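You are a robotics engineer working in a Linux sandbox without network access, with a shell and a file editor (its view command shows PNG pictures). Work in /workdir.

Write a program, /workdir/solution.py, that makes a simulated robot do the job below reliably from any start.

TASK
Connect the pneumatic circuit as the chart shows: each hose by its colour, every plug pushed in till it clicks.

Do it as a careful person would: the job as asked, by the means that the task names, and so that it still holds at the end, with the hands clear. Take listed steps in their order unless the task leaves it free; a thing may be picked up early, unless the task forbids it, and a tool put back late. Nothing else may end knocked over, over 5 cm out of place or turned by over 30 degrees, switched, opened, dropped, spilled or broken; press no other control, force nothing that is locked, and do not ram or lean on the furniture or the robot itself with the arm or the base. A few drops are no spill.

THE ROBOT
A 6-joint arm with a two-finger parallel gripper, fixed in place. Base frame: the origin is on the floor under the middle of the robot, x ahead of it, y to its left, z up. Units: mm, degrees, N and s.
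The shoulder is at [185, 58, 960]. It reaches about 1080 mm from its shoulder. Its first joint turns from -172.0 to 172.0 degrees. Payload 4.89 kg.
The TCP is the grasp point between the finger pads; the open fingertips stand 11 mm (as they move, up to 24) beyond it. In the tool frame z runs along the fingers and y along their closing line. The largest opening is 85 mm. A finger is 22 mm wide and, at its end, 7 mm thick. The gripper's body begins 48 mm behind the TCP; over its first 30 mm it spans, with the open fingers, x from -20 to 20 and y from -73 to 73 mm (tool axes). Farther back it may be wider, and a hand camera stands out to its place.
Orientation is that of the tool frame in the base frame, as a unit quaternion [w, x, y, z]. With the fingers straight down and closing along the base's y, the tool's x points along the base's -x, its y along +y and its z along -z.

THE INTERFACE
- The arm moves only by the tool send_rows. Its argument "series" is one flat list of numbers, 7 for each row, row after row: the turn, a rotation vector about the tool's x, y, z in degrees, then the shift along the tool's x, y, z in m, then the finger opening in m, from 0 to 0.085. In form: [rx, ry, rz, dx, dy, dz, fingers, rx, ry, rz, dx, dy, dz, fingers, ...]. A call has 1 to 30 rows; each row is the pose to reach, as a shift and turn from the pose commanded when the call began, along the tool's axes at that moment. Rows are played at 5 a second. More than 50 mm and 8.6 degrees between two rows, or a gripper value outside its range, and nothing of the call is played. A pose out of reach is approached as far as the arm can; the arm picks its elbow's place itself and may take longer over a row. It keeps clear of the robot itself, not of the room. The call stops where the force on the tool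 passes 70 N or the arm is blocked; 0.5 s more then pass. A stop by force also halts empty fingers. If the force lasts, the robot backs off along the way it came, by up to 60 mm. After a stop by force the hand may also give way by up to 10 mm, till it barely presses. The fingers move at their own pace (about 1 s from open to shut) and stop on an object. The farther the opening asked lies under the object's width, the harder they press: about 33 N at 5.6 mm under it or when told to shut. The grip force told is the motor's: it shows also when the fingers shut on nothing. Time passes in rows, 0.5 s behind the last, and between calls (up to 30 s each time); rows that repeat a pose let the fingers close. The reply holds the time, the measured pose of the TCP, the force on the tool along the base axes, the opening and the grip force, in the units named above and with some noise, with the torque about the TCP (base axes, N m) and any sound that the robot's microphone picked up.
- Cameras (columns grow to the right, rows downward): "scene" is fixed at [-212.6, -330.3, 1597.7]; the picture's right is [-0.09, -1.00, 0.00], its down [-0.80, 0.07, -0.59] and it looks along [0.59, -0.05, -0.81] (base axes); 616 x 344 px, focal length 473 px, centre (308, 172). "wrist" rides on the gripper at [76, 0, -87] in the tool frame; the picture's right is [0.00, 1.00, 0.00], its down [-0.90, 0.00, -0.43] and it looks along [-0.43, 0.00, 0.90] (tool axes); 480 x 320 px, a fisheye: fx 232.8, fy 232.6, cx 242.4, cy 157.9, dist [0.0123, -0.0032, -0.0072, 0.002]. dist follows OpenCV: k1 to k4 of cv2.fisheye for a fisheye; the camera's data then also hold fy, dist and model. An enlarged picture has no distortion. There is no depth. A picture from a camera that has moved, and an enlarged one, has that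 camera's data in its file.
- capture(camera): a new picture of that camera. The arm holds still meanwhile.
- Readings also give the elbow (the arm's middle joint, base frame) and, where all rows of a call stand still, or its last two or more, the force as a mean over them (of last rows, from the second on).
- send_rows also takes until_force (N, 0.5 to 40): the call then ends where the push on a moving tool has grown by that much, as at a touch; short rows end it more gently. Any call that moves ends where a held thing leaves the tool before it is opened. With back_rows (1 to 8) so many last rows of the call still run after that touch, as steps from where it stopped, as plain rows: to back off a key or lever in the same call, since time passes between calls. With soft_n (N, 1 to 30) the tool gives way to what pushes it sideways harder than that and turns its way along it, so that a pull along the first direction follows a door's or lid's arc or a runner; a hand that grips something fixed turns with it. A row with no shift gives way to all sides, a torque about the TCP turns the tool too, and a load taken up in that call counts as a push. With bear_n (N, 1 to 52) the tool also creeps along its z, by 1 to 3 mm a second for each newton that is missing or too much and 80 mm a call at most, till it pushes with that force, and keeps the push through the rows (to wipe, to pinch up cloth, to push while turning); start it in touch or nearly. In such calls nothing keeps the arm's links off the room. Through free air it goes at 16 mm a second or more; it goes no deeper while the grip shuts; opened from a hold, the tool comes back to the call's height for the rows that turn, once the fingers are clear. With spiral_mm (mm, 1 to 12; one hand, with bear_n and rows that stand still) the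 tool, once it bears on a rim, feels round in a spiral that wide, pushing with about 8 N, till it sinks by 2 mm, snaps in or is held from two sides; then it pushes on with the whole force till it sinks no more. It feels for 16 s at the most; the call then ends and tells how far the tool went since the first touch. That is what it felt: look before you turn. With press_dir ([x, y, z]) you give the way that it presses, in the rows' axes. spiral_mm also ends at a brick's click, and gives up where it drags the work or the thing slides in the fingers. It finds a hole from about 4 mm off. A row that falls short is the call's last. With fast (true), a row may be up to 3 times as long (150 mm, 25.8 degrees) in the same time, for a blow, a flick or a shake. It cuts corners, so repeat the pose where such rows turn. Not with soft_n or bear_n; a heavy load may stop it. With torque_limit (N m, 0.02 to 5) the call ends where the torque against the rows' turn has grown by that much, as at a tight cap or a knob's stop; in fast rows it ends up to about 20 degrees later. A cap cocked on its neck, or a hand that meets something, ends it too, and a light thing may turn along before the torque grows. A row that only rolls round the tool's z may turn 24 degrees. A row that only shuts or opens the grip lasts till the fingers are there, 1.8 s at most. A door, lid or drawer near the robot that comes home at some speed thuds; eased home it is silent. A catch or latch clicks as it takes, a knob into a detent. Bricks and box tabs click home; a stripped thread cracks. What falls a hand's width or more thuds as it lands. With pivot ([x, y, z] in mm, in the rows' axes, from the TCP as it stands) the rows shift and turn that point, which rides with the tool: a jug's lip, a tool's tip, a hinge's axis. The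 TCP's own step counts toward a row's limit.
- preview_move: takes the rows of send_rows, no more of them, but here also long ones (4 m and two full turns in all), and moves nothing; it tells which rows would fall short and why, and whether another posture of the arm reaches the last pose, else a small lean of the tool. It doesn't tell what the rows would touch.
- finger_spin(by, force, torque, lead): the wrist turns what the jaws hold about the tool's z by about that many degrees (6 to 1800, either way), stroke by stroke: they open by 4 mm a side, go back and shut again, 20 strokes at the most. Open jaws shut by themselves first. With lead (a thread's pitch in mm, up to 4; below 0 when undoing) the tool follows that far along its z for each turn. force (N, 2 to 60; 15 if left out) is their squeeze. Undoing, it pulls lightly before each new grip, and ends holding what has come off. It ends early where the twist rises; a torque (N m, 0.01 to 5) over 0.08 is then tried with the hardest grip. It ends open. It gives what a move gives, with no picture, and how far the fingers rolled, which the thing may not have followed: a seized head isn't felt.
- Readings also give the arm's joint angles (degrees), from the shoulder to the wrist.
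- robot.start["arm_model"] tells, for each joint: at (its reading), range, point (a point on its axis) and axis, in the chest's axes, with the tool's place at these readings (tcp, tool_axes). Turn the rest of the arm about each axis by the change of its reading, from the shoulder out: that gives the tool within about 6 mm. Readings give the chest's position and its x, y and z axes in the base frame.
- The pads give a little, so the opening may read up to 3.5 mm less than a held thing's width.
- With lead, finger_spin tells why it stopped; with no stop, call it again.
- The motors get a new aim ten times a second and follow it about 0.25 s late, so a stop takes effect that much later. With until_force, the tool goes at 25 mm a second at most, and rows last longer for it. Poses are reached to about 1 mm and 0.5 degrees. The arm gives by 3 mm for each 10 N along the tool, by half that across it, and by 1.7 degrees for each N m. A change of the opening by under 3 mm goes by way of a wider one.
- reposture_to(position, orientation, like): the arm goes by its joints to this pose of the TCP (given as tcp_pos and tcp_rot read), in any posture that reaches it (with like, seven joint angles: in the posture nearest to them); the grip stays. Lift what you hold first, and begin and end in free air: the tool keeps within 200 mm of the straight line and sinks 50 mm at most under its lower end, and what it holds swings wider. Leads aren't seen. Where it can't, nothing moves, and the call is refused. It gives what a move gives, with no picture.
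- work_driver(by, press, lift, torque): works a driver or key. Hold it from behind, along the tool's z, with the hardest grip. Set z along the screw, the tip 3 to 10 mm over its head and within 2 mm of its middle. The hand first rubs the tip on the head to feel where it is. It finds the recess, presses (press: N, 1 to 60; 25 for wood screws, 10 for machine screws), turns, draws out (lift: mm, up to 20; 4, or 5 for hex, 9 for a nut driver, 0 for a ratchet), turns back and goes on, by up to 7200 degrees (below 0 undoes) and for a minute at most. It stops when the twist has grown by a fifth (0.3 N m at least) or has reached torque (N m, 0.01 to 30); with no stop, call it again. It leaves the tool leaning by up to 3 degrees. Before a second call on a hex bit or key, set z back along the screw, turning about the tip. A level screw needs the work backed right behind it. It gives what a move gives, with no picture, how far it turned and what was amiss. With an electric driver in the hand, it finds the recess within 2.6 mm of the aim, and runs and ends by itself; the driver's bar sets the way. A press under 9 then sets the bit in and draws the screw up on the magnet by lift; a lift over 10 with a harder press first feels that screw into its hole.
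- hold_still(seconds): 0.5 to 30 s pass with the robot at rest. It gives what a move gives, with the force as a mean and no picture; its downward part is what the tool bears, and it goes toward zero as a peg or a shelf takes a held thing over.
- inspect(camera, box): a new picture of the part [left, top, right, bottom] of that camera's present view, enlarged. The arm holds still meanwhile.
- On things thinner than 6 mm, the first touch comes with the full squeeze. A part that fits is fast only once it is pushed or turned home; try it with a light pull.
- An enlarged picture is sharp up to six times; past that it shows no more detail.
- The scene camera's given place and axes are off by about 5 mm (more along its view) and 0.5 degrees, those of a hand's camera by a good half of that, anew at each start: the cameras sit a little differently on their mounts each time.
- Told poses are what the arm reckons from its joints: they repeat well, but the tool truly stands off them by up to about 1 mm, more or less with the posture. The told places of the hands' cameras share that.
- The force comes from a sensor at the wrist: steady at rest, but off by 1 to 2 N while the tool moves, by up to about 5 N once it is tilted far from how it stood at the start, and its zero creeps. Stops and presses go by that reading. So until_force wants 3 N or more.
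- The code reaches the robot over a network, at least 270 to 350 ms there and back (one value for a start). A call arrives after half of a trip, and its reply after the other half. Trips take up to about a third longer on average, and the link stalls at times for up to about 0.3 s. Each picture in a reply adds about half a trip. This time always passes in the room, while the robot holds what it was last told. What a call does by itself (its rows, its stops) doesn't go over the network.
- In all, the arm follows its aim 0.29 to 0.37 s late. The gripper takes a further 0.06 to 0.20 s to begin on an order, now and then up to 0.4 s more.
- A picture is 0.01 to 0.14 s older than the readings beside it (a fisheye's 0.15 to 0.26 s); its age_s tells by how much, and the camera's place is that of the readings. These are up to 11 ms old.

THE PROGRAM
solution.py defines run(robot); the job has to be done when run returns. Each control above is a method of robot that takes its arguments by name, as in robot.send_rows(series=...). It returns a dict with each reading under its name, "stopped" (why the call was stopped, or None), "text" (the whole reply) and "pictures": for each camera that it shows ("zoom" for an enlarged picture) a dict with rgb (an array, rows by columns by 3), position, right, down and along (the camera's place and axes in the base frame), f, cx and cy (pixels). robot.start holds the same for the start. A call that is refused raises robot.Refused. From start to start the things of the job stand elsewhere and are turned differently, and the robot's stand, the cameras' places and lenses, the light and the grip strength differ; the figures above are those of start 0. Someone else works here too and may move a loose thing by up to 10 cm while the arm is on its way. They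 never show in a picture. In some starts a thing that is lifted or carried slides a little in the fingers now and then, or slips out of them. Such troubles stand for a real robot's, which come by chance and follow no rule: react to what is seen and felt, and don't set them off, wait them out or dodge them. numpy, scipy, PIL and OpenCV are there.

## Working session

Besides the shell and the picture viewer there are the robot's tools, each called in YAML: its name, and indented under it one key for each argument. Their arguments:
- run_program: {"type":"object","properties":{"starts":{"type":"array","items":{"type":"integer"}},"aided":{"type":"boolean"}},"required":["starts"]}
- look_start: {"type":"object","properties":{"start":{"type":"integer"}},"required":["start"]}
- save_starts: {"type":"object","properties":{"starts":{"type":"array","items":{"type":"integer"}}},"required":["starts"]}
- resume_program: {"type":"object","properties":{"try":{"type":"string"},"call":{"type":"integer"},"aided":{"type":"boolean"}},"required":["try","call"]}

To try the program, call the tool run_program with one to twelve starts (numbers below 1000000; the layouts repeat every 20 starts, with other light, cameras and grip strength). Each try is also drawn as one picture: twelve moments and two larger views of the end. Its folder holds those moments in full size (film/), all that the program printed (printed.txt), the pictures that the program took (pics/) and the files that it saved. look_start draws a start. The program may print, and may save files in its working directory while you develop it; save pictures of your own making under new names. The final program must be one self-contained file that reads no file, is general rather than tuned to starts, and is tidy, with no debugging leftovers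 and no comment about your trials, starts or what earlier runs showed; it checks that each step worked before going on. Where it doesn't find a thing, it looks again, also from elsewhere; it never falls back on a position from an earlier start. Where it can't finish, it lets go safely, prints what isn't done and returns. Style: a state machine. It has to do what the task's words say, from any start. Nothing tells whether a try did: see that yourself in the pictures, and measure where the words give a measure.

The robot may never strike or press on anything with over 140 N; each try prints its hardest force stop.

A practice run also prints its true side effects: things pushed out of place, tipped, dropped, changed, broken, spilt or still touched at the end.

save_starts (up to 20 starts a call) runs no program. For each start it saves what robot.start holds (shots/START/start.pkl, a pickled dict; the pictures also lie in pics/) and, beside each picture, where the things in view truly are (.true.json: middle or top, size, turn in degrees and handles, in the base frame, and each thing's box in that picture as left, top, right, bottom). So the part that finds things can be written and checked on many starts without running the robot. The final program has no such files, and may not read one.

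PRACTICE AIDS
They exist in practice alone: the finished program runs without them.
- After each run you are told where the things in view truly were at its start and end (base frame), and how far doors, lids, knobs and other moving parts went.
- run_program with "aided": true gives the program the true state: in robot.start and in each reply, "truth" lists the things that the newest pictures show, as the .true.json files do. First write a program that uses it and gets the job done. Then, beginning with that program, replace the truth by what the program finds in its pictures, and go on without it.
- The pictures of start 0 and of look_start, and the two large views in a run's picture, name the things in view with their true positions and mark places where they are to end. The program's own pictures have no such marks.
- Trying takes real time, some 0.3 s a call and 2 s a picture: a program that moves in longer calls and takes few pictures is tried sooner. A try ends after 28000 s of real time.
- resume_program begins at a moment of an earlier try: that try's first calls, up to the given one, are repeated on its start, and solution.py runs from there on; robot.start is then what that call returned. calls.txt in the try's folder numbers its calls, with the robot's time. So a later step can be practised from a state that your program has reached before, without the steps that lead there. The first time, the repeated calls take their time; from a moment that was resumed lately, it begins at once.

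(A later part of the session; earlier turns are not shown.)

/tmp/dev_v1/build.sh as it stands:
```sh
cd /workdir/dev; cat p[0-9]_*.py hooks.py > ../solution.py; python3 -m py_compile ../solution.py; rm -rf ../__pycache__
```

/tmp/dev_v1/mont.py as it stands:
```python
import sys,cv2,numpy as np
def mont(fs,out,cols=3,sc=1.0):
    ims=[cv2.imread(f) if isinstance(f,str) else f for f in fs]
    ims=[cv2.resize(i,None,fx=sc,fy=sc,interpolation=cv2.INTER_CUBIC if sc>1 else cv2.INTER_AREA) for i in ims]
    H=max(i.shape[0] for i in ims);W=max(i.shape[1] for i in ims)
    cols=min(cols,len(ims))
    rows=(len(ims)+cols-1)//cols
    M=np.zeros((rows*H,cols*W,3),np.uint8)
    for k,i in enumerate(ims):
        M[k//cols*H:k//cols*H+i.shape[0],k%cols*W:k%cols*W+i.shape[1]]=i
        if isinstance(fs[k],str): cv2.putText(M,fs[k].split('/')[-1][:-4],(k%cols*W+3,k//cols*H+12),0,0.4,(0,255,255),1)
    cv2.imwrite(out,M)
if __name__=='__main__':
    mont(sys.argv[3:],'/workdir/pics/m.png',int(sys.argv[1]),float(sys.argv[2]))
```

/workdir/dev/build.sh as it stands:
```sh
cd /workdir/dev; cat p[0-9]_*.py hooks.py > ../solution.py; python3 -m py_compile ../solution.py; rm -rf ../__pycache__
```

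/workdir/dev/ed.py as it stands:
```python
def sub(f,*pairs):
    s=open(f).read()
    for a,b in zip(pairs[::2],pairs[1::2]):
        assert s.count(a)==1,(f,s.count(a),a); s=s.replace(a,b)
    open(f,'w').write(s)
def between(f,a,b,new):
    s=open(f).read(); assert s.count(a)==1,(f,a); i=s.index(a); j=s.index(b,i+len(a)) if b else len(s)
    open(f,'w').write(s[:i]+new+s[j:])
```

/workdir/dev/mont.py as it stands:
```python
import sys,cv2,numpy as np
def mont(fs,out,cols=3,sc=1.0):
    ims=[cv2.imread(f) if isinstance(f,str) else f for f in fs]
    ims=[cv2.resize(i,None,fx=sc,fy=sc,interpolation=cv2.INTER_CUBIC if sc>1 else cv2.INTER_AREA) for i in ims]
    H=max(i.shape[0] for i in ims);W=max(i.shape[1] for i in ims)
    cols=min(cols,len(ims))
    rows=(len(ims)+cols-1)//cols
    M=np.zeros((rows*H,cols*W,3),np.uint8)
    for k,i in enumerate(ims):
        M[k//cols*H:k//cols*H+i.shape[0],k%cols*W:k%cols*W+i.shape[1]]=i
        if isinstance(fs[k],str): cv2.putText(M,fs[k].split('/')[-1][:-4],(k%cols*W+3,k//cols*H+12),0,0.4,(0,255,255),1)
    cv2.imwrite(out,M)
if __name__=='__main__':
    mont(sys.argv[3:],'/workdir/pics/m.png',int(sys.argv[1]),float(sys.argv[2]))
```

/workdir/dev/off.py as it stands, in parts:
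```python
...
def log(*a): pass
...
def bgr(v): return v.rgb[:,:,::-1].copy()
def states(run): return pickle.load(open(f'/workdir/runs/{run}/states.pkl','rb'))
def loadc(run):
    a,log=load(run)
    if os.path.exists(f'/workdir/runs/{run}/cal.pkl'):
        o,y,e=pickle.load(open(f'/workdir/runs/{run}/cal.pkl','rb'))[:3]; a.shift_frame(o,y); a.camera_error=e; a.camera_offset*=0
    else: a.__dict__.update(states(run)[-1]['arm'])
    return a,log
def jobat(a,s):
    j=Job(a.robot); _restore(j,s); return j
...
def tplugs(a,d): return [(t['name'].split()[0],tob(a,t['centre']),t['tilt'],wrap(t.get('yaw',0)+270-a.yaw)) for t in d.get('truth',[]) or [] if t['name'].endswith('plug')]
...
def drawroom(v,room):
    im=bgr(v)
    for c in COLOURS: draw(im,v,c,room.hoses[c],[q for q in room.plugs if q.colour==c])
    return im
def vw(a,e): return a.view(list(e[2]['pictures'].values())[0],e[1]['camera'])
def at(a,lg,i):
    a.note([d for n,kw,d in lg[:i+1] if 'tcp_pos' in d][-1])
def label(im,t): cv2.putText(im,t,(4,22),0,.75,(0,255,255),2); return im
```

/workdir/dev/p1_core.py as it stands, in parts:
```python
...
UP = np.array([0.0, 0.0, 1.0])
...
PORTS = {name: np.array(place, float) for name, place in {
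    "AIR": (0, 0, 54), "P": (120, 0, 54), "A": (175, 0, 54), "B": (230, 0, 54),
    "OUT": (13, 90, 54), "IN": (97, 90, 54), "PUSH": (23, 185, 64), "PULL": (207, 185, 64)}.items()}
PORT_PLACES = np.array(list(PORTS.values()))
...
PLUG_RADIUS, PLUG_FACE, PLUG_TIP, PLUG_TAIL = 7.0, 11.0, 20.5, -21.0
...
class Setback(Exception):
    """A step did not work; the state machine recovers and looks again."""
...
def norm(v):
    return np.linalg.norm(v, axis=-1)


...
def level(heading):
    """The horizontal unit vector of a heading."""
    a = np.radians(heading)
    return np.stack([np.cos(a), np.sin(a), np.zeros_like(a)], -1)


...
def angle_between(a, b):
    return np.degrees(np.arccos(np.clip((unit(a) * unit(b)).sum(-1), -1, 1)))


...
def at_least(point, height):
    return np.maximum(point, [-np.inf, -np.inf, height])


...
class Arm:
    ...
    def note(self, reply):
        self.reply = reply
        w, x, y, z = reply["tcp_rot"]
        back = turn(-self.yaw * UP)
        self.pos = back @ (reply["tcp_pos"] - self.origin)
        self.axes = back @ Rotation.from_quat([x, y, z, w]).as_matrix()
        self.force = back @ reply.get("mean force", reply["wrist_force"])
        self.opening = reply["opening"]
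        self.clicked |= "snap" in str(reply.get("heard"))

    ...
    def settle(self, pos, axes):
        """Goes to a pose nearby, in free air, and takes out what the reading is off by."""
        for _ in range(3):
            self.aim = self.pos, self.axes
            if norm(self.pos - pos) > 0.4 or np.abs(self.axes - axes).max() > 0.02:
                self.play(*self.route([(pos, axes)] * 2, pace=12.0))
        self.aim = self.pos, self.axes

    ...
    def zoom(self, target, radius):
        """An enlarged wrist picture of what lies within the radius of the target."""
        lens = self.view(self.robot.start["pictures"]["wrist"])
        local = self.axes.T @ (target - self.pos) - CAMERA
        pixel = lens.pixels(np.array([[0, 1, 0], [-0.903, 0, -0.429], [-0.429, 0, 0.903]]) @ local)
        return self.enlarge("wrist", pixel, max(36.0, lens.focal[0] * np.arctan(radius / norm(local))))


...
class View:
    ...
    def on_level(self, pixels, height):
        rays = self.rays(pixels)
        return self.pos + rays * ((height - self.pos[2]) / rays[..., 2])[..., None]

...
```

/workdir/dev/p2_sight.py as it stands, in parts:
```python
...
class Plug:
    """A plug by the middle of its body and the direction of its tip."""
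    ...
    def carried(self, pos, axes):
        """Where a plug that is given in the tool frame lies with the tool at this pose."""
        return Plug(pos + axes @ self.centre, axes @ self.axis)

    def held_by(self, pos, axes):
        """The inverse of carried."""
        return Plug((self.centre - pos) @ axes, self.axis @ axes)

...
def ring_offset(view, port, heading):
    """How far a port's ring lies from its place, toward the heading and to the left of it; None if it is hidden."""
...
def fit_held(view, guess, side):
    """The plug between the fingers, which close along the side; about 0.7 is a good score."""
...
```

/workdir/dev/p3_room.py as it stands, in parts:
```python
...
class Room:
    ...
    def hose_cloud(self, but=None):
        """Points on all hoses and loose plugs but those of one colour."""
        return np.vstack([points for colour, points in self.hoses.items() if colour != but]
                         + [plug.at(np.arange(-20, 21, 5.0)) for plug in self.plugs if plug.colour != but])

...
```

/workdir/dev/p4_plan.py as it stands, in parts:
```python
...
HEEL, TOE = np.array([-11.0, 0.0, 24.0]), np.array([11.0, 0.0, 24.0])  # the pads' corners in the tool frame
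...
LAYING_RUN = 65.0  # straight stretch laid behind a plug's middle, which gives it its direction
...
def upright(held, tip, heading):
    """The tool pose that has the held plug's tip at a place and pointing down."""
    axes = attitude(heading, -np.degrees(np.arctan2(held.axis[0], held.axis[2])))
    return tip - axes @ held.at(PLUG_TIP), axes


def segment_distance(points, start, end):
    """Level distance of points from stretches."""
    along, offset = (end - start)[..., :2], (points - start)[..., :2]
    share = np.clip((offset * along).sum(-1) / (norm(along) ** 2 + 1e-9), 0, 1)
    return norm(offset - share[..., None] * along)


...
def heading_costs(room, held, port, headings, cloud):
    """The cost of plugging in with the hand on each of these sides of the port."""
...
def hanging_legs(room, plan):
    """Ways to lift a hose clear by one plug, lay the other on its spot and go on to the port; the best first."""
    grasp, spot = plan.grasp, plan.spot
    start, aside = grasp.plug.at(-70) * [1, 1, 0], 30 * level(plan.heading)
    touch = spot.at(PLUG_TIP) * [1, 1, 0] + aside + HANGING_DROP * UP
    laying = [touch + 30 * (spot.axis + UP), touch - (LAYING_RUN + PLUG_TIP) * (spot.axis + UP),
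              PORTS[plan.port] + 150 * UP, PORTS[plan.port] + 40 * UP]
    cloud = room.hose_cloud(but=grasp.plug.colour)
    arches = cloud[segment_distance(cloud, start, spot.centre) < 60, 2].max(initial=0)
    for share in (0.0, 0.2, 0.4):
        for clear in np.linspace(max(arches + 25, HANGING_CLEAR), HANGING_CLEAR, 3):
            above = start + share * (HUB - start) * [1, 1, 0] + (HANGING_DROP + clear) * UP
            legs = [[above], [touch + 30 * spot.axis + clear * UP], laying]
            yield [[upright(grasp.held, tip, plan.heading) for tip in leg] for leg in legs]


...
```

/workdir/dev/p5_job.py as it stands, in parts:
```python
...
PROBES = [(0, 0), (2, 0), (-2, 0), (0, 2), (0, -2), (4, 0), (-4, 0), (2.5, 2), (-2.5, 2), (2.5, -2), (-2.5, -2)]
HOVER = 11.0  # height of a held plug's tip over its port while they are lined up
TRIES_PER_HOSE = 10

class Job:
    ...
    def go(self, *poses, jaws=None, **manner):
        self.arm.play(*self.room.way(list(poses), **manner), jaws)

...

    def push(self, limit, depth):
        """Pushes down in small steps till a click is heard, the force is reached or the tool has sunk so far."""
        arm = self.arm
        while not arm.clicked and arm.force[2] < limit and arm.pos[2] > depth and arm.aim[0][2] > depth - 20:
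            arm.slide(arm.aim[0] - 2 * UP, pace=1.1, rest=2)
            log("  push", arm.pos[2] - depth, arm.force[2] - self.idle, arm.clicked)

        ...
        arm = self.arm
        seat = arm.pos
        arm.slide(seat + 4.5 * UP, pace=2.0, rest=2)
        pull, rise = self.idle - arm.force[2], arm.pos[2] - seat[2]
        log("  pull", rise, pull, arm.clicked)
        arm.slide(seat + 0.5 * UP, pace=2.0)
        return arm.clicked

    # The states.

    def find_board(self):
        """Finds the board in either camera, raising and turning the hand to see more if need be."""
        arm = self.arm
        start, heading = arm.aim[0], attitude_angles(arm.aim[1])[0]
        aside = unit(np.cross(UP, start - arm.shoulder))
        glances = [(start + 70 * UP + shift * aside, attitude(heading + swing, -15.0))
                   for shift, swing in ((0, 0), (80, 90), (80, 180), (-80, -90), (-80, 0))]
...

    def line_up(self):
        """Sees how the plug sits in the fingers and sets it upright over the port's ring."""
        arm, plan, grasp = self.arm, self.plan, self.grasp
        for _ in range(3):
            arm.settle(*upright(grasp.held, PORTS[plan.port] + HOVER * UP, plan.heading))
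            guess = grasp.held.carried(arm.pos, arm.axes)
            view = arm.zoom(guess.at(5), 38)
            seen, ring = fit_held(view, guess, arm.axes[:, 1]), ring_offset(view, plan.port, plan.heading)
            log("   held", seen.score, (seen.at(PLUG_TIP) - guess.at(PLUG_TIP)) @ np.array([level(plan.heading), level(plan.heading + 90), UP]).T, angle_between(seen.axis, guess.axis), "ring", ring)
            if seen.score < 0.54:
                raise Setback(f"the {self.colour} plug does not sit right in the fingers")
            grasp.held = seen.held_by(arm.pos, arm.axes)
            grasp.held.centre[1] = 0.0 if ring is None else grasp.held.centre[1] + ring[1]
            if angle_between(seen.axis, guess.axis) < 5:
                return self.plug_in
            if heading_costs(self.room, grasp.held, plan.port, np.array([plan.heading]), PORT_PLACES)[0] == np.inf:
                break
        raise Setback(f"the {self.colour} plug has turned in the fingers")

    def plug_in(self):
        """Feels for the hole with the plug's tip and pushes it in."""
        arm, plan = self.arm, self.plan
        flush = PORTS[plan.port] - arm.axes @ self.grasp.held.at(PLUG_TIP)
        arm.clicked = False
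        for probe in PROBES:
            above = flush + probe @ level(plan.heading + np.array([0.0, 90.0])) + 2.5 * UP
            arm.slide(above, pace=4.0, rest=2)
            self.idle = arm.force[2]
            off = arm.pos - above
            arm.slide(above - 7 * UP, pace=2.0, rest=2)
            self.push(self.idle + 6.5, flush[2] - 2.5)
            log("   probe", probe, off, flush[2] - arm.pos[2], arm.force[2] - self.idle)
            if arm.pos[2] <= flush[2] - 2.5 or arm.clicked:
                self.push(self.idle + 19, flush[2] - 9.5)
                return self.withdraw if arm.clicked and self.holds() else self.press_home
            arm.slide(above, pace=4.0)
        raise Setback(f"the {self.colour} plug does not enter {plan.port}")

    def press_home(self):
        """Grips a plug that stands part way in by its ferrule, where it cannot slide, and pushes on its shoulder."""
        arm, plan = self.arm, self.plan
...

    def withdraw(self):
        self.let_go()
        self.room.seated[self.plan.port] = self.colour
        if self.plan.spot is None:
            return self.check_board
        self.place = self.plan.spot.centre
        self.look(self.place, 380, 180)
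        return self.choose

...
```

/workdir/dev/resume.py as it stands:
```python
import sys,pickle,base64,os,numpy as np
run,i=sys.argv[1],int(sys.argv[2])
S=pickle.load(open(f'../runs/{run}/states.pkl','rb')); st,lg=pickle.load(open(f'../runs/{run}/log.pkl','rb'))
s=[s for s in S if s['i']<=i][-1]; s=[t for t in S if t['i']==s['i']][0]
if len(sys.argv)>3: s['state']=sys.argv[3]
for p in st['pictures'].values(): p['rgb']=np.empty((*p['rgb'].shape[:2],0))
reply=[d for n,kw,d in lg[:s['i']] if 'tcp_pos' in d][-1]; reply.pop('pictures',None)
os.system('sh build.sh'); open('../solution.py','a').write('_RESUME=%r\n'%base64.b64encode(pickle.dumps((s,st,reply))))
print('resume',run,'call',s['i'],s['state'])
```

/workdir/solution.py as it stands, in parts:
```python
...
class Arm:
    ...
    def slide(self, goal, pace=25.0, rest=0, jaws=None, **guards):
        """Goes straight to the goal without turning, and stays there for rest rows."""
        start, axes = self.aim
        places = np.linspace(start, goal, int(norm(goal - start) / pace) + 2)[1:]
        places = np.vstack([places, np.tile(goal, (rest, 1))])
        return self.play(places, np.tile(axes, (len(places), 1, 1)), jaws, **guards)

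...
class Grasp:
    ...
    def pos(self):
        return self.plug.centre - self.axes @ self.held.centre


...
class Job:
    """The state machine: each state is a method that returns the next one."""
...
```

```bash
cd /workdir; grep -v push runs/014_start23/log.txt | cut -c1-200 | head -150
```

```text
11 calibrate 5 [ 611.1 -195.7  739.9] -134.91 [-0.4 -2.4 -8.1  0.1  0.  -0.3]
13 chart [ 50.5 281.    0.    0.6] 4
31 PLAN t=51 orange [-129.    40.2    7. ] hd -62 rise 0 sc 1.30 slant 38 jaws 25 gcost 0.6 -> PULL h -90 cost 0.7 spot [430. 270.] 15
33    pregrasp 1.30 [ 0.2 -0.2  0. ] 0.10
36    closed 14.10 29.30 [ 0.3 -0.5  1.3] [-0.3  0.3  0.4]
37   leg [-136.3   54.6  136.6] [-0.  -0.1  0.5] 14.10
38   leg [-159.9   83.2  463.3] [ 0.6  0.9 -0.5] 14.10
39   leg [480.1 233.9 461.7] [ 0.3  1.  -0.1] 14.10
40   leg [207.6 166.2 139.1] [1.1 0.9 0.1] 14.10
42    held 0.71 [-1.1  1.1  0.9] 0.00 ring [-1.5  0.2]
45    probe (0, 0) [-0.3  0.3  0.2] 3.43 6.35
49   pull 0.30 6.68 True
64 PLAN t=126 orange [373.2 238.1   7. ] hd -13 rise 0 sc 1.30 slant 45 jaws 25 gcost 0.0 -> B h -45 cost 0.2
66    pregrasp 1.30 [ 0.5 -1.2  0. ] 0.32
69    closed 13.50 29.80 [ 0.9 -0.5  1.3] [0.7 0.4 0.7]
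70   leg [357.6 241.9 135.8] [ 0.9 -0.8  0.4] 13.50
71   leg [244.3 -13.2 131.8] [-0.1  0.8  0. ] 13.50
75    held 0.66 [-0.4  0.7  2.2] 0.00 ring [-0.5  0. ]
77    probe (0, 0) [-0.2  0.4 -0.3] 2.94 5.05
82   pull 2.20 9.57 True
93 chart [ 50.5 281.4   0.    0.6] True
99 PLAN t=201 black [390.  -68.4   7. ] hd -107 rise 0 sc 1.17 slant 45 jaws 25 gcost 0.0 -> PUSH h -15 cost 3.2 spot [-140.   15.] -135
101    pregrasp 1.14 [ 0.7 -0.2  0. ] 0.15
104    closed 14.10 29.80 [-0.2 -0.5  1.7] [0.3 0.5 0.3]
105   leg [395.1 -52.3 135.8] [-0.1 -0.6  0.7] 14.10
106   leg [429.4  -6.7 470.1] [-0.2  0.5 -0.2] 14.10
107   leg [-128.7  -31.6  469.3] [ 0.   0.  -0.5] 14.10
108   leg [ 41.7 181.3 141.2] [-0.2  0.4  0.9] 14.10
112    held 0.72 [ 0.1  0.2 -0.4] 0.00 ring [-0.5  0.4]
114    probe (0, 0) [-0.5 -0.7  0.1] 2.88 3.71
119   pull 5.00 8.22 True
134 PLAN t=281 black [-104.2   65.2    7. ] hd -109 rise 0 sc 1.07 slant 45 jaws 25 gcost 0.0 -> OUT h -60 cost 0.4
136    pregrasp 1.26 [1. 0. 0.] 0.02
139    closed 14.10 29.80 [-0.5 -0.6  1.8] [ 0.4 -0.   0.6]
140   leg [-98.4  80.9 135.5] [-0.4 -0.9  0.9] 14.10
142   leg [ 22.5  73.8 132. ] [-0.1  0.5  0.3] 14.10
145    held 0.71 [-1.1  1.   0.4] 0.00 ring [-1.   0.4]
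147    probe (0, 0) [-0.4 -0.   0.8] 2.54 3.69
152   pull 1.30 9.04 True
163 chart [ 50.3 280.8   0.    0.6] True
169 PLAN t=354 blue [-208.4    0.     7. ] hd -92 rise 0 sc 1.30 slant 45 jaws 25 gcost 0.0 -> A h -120 cost 1.0 spot [415. -15.] 0
171    pregrasp 1.30 [ 0.5 -0.2  0. ] 0.26
174    closed 14.10 29.70 [-0.  -0.9  1.9] [ 0.  -0.1 -0.1]
175   leg [-207.9   16.4  135.6] [-0.1 -0.4  1. ] 14.10
176   leg [-147.1   47.4  472.7] [ 0.7  0.3 -0.3] 14.10
177   leg [442.  -59.1 471.1] [ 0.5  0.4 -0.2] 14.10
178   leg [165.8 -17.1 130.8] [1.1 0.1 0.4] 14.10
180    held 0.64 [-1.4  1.5  1. ] 2.00 ring [-1.   0.2]
182    probe (0, 0) [ 0.4  0.3 -0.4] 2.87 4.93
187   pull 2.10 9.37 True
202 PLAN t=429 blue [393.7   5.4   7. ] hd -18 rise 0 sc 1.30 slant 45 jaws 25 gcost 0.0 -> IN h -135 cost 0.9
204    pregrasp 1.29 [ 0.6 -0.9  0. ] 0.73
207    closed 13.50 30.00 [ 1.  -0.7  1.5] [-0.7 -0.3  0.5]
208   leg [377.3  10.  135. ] [ 1.1 -1.   0.4] 13.50
210   leg [ 83.7  76.4 131.7] [ 1.3 -0.3  0.8] 13.50
214    held 0.57 [ 3.3  1.1 -0.1] 12.00 ring [-1.  0.]
214 !! setback the blue plug has turned in the fingers
215 !! put down [415.   0.   7.] [array([397.7,  -1.1, 170. ]), array([397.7,  -1.1,  56. ])]
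233 PLAN t=516 blue [372.8  11.1   8.6] hd -46 rise -13 sc 1.29 slant 45 jaws 25 gcost 0.0 -> IN h -135 cost 0.7
235    pregrasp 1.30 [-0.1 -0.5  0. ] 0.28
238    closed 14.10 29.70 [ 0.6 -0.9  1.6] [-0.2 -0.3 -0.1]
239   leg [364.5  19.3 140. ] [ 0.7 -1.   0.1] 14.10
241   leg [ 84.3  77.7 132.3] [ 1.3 -0.4  0.4] 14.10
243    held 0.59 [-0.2  1.1  1.3] 0.00 ring [-1.5  0.2]
246    probe (0, 0) [ 0.6 -0.1  0.3] 3.11 6.77
250   pull 1.90 9.18 True
261 chart [ 50.7 280.9   0.    0.5] True
267 PLAN t=590 red [541.9  11.8   7. ] hd -72 rise 0 sc 1.30 slant 45 jaws 25 gcost 0.0 -> AIR h -45 cost 0.1 spot [-200.  135.] 150
269    pregrasp 1.30 [ 0.2 -0.2  0. ] 0.13
272    closed 14.10 30.10 [ 0.6 -1.2  1.7] [-0.4 -0.3  0.7]
273   leg [536.8  27.8 135.9] [ 0.2 -1.5  0.8] 14.10
274   leg [534.8  64.4 538.9] [ 0.4  0.5 -0.3] 14.10
275   leg [-208.2  125.1  540.2] [ 0.5  0.4 -0.5] 14.10
276   leg [ 13.4 -13.4 132.2] [0.2 0.4 0.4] 14.10
280    held 0.67 [-0.1  0.6  0.5] 0.00 ring [-0.5  0. ]
282    probe (0, 0) [ 0.4  0.6 -0.1] 3.23 4.86
287   pull 1.60 9.07 True
302 PLAN t=669 red [-194.6  121.8    7. ] hd 170 rise 0 sc 1.30 slant 45 jaws 25 gcost 0.4 -> P h -90 cost 1.2
304    pregrasp 1.30 [ 1.7 -0.3  0. ] 0.20
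307    closed 13.50 29.60 [ 0.1 -0.1  0.7] [-0.6  0.1  0.2]
308   leg [-178.8  118.5  135.7] [ 0.2 -0.1 -0.4] 13.50
310   leg [119.4 -19.5 130.5] [0.9 0.2 0.4] 13.50
314    held 0.69 [-0.8  0.8  0.4] 2.00 ring [-1.  -0.2]
317    probe (0, 0) [ 0.1 -0.2 -0.3] 3.50 6.56
321   pull 0.80 9.14 True
```

```bash
cd /workdir/dev; grep -e push -e probe -e pull ../runs/014_start23/log.txt | sed -E 's/^[0-9]+ +push ([-0-9.]+) ([-0-9.]+) (.*)/\1:\2\3/; s/False//; s/^[0-9]+ +probe.*/P/; s/^[0-9]+ +pull(.*)/pull\1#/' | tr '\n#' ' \n'; cat > t23.py <<'E'
exec(open('off.py').read())
run='014_start23'; a,lg=loadc(run); ims=[]
for i in range(111,124):
    d=lg[i][2]
    if 'tcp_pos' in d: a.note(d); print(i,a.pos,a.force,d['opening'],d.get('heard'))
last=None
for i,(n,kw,d) in enumerate(lg):
    T=tplugs(a,d); o={p:(round(t[1][2]-PORTS[p][2]),t[2]) for p in PORTS for t in T if norm(t[1]-PORTS[p]-11*UP)<12}
    if i in(52,60,85,89,122,126,155,159,194,257,326,328): print(i,o)
for run in ['010_start9','010_start0','010_start12']:
    a,lg=loadc(run); O={}
    for i,(n,kw,d) in enumerate(lg):
        for p in PORTS:
            for t in tplugs(a,d):
                if norm(t[1]-PORTS[p]-11*UP)<12: O.setdefault(p,[]).append(round(t[1][2]-PORTS[p][2]))
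    print({p:(v[0],v[-1]) for p,v in O.items()})
E
python3 t23.py
```

```text
-0.93:6.35 P 5.17:9.01 4.47:11.41 1.57:9.26True pull 0.30 6.68 True
 P 5.26:7.04 4.36:9.80 2.26:9.45 0.26:8.91True pull 2.20 9.57 True
 P 5.82:5.19 5.22:7.83 4.22:10.18 1.32:9.63True pull 5.00 8.22 True
 P 6.16:5.30 5.26:7.71 4.16:10.81 1.26:10.14True pull 1.30 9.04 True
 P 5.43:7.83 4.73:10.63 2.53:9.33 0.63:8.82True pull 2.10 9.37 True
 -0.61:6.77 P 5.39:9.40 4.49:11.70 1.59:9.05True pull 1.90 9.18 True
 P 5.17:7.12 4.77:8.91 3.47:12.24 0.17:9.15True pull 1.60 9.07 True
 -1.00:6.56 P 4.90:9.84 2.30:9.09 0.40:8.88True pull 0.80 9.14 True
 112 [ 40.2 179.9 104.3] [-0.5  0.5  0.5] 14.1 None
113 [ 40.4 180.1  98.8] [-0.7 -0.2  4.2] 14.1 None
114 [ 40.5 180.1  98. ] [-0.9 -0.5  5.7] 14.1 None
115 [ 40.5 180.3  97.4] [-1.  -1.   8.3] 14.1 None
116 [ 40.5 180.1  96.4] [-1.  -1.8 10.7] 14.1 None
117 [ 40.5 180.4  93.5] [-1.2 -1.3 10.2] 14.1 snap
118 [ 40.2 180.5  98.5] [ 1.2 -0.1 -7.7] 14.1 None
119 [ 40.4 180.5  97.8] [-0.3 -1.6  6.2] 14.1 None
120 [ 40.4 180.5  97.7] [-0.4  0.5  0. ] 23.7 None
121 [ 63.8 174.  287.2] [-0.3  0.   0.3] 23.7 None
122 [-73.9  91.7 287.9] [ 0.1 -0.4  0.5] 85.2 None
52 {'PULL': (13, 1)}
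60 {'PULL': (13, 1)}
85 {'B': (14, 0), 'PULL': (13, 1)}
89 {'B': (14, 0), 'PULL': (13, 1)}
122 {'B': (14, 0), 'PUSH': (17, 1), 'PULL': (13, 1)}
126 {'B': (14, 0), 'PUSH': (17, 1), 'PULL': (13, 1)}
155 {'B': (14, 0), 'OUT': (14, 3), 'PUSH': (17, 1), 'PULL': (13, 1)}
159 {'B': (14, 0), 'OUT': (14, 3), 'PUSH': (17, 1), 'PULL': (13, 1)}
194 {'A': (14, 1), 'B': (14, 0), 'OUT': (14, 3), 'PUSH': (17, 1), 'PULL': (13, 1)}
257 {'A': (14, 1), 'B': (14, 0), 'OUT': (14, 3), 'IN': (14, 2), 'PUSH': (17, 1), 'PULL': (13, 1)}
326 {'AIR': (13, 1), 'P': (12, 2), 'A': (14, 1), 'B': (14, 0), 'OUT': (14, 3), 'IN': (14, 2), 'PUSH': (17, 1), 'PULL': (13, 1)}
328 {'AIR': (13, 1), 'P': (12, 2), 'A': (14, 1), 'B': (14, 0), 'OUT': (14, 3), 'IN': (14, 2), 'PUSH': (17, 1), 'PULL': (13, 1)}
{'PULL': (20, 12), 'B': (21, 12), 'OUT': (17, 13), 'PUSH': (22, 12), 'IN': (17, 12), 'A': (20, 12), 'AIR': (22, 12), 'P': (17, 13)}
{'B': (19, 13), 'PULL': (20, 12), 'PUSH': (20, 12), 'OUT': (20, 12), 'IN': (18, 12), 'A': (17, 13), 'AIR': (19, 12)}
{'PULL': (18, 12), 'B': (17, 12), 'PUSH': (17, 13), 'A': (22, 11), 'IN': (18, 13), 'AIR': (20, 12), 'P': (20, 12)}
```

```bash
cd /workdir/dev; python3 resume.py 014_start23 113 expt; cat >> ../solution.py <<'E'
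def expt(self):
    arm=self.arm; r=arm.robot
    arm.note(r.hold_still(seconds=0.5)); arm.aim=arm.pos,arm.axes
    def step(dz,n,lim):
        o=[]
        for k in range(n):
            arm.slide(arm.aim[0]+dz*UP,pace=1.1,rest=2); o.append('%.1f:%.1f%s'%(arm.pos[2],arm.force[2],arm.reply.get('heard') or ''))
            if abs(arm.force[2])>lim and arm.force[2]*dz<0: break
        e=r.inspect(camera='wrist',box=[182,127,302,247]); print(*o,[t['centre'][2] for t in e['truth'] if t['name']=='black hose plug'])
    step(-1,14,17); step(1.5,24,17); step(-1.5,28,17)
Job.expt=expt
E
```

```text
resume 014_start23 call 112 expt
```

resume_program:
  try: "014_start23"
  call: 118
  aided: true

```text
start 23: the program ran to its end; ended at 356 s after 58 calls; force stops 0; side effects: pn black hose b is still touched; picture: runs/015_start23/film.png
truly, at the start (base frame, mm): red hose middle [343.0, -612.0, 743.0]; red hose plug middle [262.0, -541.0, 747.0], turned -117.0 degrees; red hose plug middle [238.0, -587.0, 747.0], turned -118.0 degrees; blue hose middle [850.0, -106.0, 743.0]; blue hose plug middle [798.0, -12.0, 747.0], turned -137.0 degrees; blue hose plug middle [760.0, -48.0, 747.0], turned -137.0 degrees; black hose middle [360.0, -503.0, 743.0]; black hose plug middle [335.0, -399.0, 747.0], turned -152.0 degrees; black hose plug middle [289.0, -423.0, 747.0], turned -152.0 degrees; orange hose middle [824.0, -188.0, 743.0]; orange hose plug middle [732.0, -132.0, 747.0], turned -107.0 degrees; orange hose plug middle [717.0, -182.0, 747.0], turned -107.0 degrees
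truly, at the end (base frame, mm): red hose middle [343.0, -612.0, 743.0]; red hose plug middle [262.0, -541.0, 747.0], turned -117.0 degrees; red hose plug middle [238.0, -587.0, 747.0], turned -118.0 degrees; blue hose middle [850.0, -106.0, 743.0]; blue hose plug middle [798.0, -12.0, 747.0], turned -137.0 degrees; blue hose plug middle [760.0, -48.0, 747.0], turned -137.0 degrees; black hose middle [784.0, -295.0, 782.0]; black hose plug middle [733.0, -167.0, 747.0], turned -153.0 degrees; black hose plug middle [726.0, -342.0, 815.0], turned -57.0 degrees; orange hose middle [528.0, -444.0, 816.0]; orange hose plug middle [450.0, -358.0, 808.0], turned -15.0 degrees; circuit chart middle [845.0, -498.0, 873.0], turned -135.0 degrees
92.4:9.9 91.9:10.2 92.0:11.2 92.0:13.4 91.9:15.3 91.9:17.5 [747.0, 815.0]
91.9:15.7 91.9:11.6 91.9:9.0 92.0:4.8 92.0:2.6 92.1:-1.7 92.1:-3.9 92.2:-7.9 93.3:-8.8 99.3:-1.2pop 99.3:0.4 101.6:-0.0 102.9:-0.1 104.5:0.1 106.0:-0.1 107.4:-0.1 109.5:-0.2 110.4:-0.3 111.7:-0.3 113.7:-0.0 115.3:-0.2 116.8:-0.4 118.8:-0.2 119.9:-0.3 [747.0, 843.0]
119.8:-0.1 118.1:0.4 115.9:0.4 114.7:0.5 113.6:0.5 111.9:0.5 109.9:0.5 108.8:0.5 107.1:0.6 105.0:0.3 104.0:0.4 102.5:0.4 100.9:1.5 99.9:2.5 99.4:4.1 97.9:6.0 97.5:7.2 96.9:9.3 96.3:11.5 93.8:10.5 92.2:9.8snap 92.0:11.5 91.9:15.9 91.8:18.2 [747.0, 815.0]
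Not done: no plug is in AIR, P, A, OUT, IN, PUSH.
```

```bash
cd /workdir/dev; cat > show.py <<'E'
exec(open('off.py').read())
# usage: show.py cols scale run:i[,i..][+] ...   (+ draws the room of the next state)
ims=[]
for arg in sys.argv[3:]:
    run,I=arg.split(':'); run=run if '_' in run else os.path.basename(sorted(glob.glob(f'../runs/*_start{run}'))[-1]); a,lg=loadc(run); S=states(run)
    for t in I.split(','):
        i=max(k for k in range(min(int(t.rstrip('+')),len(lg))) if lg[k][0] in('inspect','capture')); v=vw(a,lg[i]); im=bgr(v)
        if t.endswith('+'): im=drawroom(v,jobat(a,[s for s in S if s['i']>i][0]).room)
        c=v.on_level(np.array([240.,240]),30); at(a,lg,i)
        print(run,i,[(t[0],t[1].round().tolist(),t[2],round(t[3])) for t in tplugs(a,lg[i][2]) if min(norm(t[1]-c),norm(t[1]-a.pos))<70 and norm(t[1]-PORT_PLACES-11*UP).min()>1.5])
        ims.append(label((255*(im/255)**.75).astype(np.uint8),run[9:]+':%d'%i))
mont(ims,'../pics/m.png',int(sys.argv[1]),float(sys.argv[2]))
E
python3 show.py 4 0.8 014_start23:214,243,261+,327
```

```text
014_start23 213 [('blue', [97.0, 91.0, 87.0], 3, 93)]
014_start23 242 [('blue', [97.0, 91.0, 87.0], 2, 83)]
014_start23 260 []
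014_start23 325 [('blue', [97.0, 91.0, 68.0], 2, 84)]
```

View /workdir/pics/m.png

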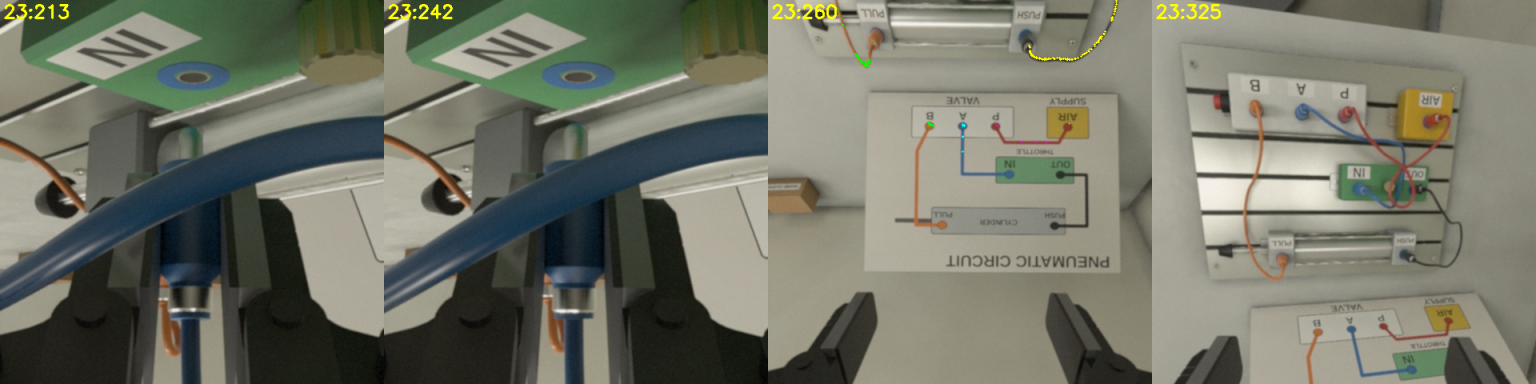

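```bash
cd /workdir/dev; python3 - <<'E'
from ed import *
between('p5_job.py',"    def push(","    # The states.",'''    def push(self, force, depth):
        """Pushes down in small steps till the force is felt or the tool has sunk so far; gently once it has clicked."""
        arm = self.arm
        for _ in range(15):
            if arm.force[2] - self.idle > (min(force, SEATING_FORCE) if arm.clicked else force) or arm.pos[2] < depth:
                break
            arm.slide(arm.aim[0] - 2.5 * UP, pace=1.3, rest=2)
            log("  push", arm.pos[2] - depth, arm.force[2] - self.idle, arm.clicked)

    def ease_off(self):
        self.arm.slide(self.arm.pos - UP, pace=4.0)

''')
between('p5_job.py',"    def line_up(","    def withdraw(",'''    def line_up(self):
        """Sees how the plug sits in the fingers and sets it upright over the port's ring."""
        arm, plan, grasp = self.arm, self.plan, self.grasp
        port, fits, ring = PORTS[plan.port], [], None
        for height in (HOVER, HOVER + 20, HOVER + 45):
            arm.settle(*upright(grasp.held, port + height * UP, plan.heading))
            guess = grasp.held.carried(arm.pos, arm.axes)
            view = arm.zoom(guess.at(5), 38)
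            fits.append(fit_held(view, guess, arm.axes[:, 1]).held_by(arm.pos, arm.axes))
            ring = ring_offset(view, plan.port, plan.heading) if height == HOVER else ring
            log("   held", fits[-1].score, arm.axes @ (fits[-1].at(PLUG_TIP) - grasp.held.at(PLUG_TIP)) @ np.array([level(plan.heading), level(plan.heading + 90), UP]).T, angle_between(fits[-1].axis, grasp.held.axis), "ring", ring)
            if fits[-1].score > 0.62:
                break
        held = max(fits, key=lambda fit: fit.score)
        if held.score < 0.54:
            raise Setback(f"the {self.colour} plug does not sit right in the fingers")
        held.centre[1] = 0.0 if ring is None else held.centre[1] + ring[1]
        if angle_between(held.axis, grasp.held.axis) < 5:
            held = Plug(held.at(PLUG_TIP) - PLUG_TIP * grasp.held.axis, grasp.held.axis)
        else:
            swings = np.arange(-90, 91, 15.0)
            costs = heading_costs(self.room, held, plan.port, plan.heading + swings, self.room.hose_cloud())
            if costs.min() == np.inf:
                raise Setback(f"the {self.colour} plug has turned in the fingers")
            plan.heading += swings[np.argmin(costs + np.abs(swings) / 30)]
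            self.go(*(upright(held, port + height * UP, plan.heading) for height in (80, 30)), pace=20.0)
        grasp.held = held
        arm.settle(*upright(held, port + 3 * UP, plan.heading))
        return self.plug_in

    def plug_in(self):
        """Feels for the hole with the plug's tip and pushes it in, past the click and home."""
        arm, plan = self.arm, self.plan
        flush = PORTS[plan.port] - arm.axes @ self.grasp.held.at(PLUG_TIP)
        self.idle, arm.clicked = arm.force[2], False
        for probe in PROBES:
            above = flush + probe @ level(plan.heading + np.array([0.0, 90.0])) + 3 * UP
            if any(probe):
                arm.slide(above, pace=4.0)
            arm.slide(above - 8 * UP, pace=2.0, rest=2)
            self.push(6.5, flush[2] - 2.3)
            log("   probe", probe, flush[2] - arm.pos[2], arm.force[2] - self.idle)
            if arm.pos[2] < flush[2] - 2.3 or arm.clicked:
                self.push(18.0, flush[2] - 12)
                self.ease_off()
                return self.withdraw if arm.clicked else self.press_home
            arm.slide(above, pace=4.0)
        raise Setback(f"the {self.colour} plug does not enter {plan.port}")

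    def press_home(self):
        """Grips a plug that stands part way in by its ferrule, where it cannot slide, and pushes on its shoulder."""
        arm, plan = self.arm, self.plan
        self.grasp = None
        arm.slide(arm.aim[0], jaws=19.0)
        arm.aim = arm.pos, arm.axes
        neck = PORTS[plan.port] + 31.5 * UP - 0.7 * level(plan.heading) - arm.axes @ TOE
        arm.slide(neck, pace=5.0, rest=2)
        self.idle = arm.force[2]
        arm.slide(neck, rest=2, jaws=0.0)
        log("   neck", arm.opening, arm.force)
        if arm.opening > 6:
            self.push(24.0, neck[2] - 14)
            self.ease_off()
        if not arm.clicked:
            raise Setback(f"the {self.colour} plug did not click into {plan.port}")
        return self.withdraw

''')
sub('p5_job.py',"TRIES_PER_HOSE = 10","SEATING_FORCE = 12.5  # N; more than the seal's friction behind the click\nTRIES_PER_HOSE = 10")
sub('p2_sight.py',"return Plug((self.centre - pos) @ axes, self.axis @ axes)","return Plug((self.centre - pos) @ axes, self.axis @ axes, self.colour, self.score)")
between('p4_plan.py',"    laying = [touch","    for share in (0.0",'''    bend, port = touch - (LAYING_RUN + PLUG_TIP) * (spot.axis + UP), PORTS[plan.port]
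    cloud = room.hose_cloud(but=grasp.plug.colour)
    arches = cloud[segment_distance(cloud, start, spot.centre) < 60, 2].max(initial=0)
    over = at_least(port + 75 * UP, min(cloud[segment_distance(cloud, bend, port) < 45, 2].max(initial=0) + 20, 200))
    laying = [touch + 30 * (spot.axis + UP), bend, over, port + 40 * UP]
''')
E
sh build.sh; cat > rep.py <<'E'
exec(open('off.py').read())
import re
for run in sorted(glob.glob('../runs/%s_*'%sys.argv[1]),key=lambda r:int(r.split('start')[1])):
    L=open(run+'/log.txt').read().split('\n'); run=os.path.basename(run)
    a,lg=loadc(run); S=states(run); at(a,lg,len(lg))
    grip=[float(l.split()[3]) for l in L if ' closed' in l]; pr=[l for l in L if 'probe' in l]
    print(run,'t',round(a.reply['time']),'seated',len(S[-1]['room']['seated']),'grip %.0f'%np.median(grip),'picks',len(grip),'probes',len(pr),'fmax %.0f'%max(norm(np.array(d['wrist_force'])) for n,k,d in lg if 'wrist_force' in d),'legF %.1f'%max(norm(np.array(re.findall(r'\[(.*?)\]',l)[1].split(),float)) for l in L if ' leg' in l))
    for l in [l for l in L if '!!' in l or 'Error' in l][:int(sys.argv[2]) if len(sys.argv)>2 else 12]: print('     ',re.sub(r'\[array.*','',l.replace('!! ',''))[:110])
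E
```

```text
(no output)
```

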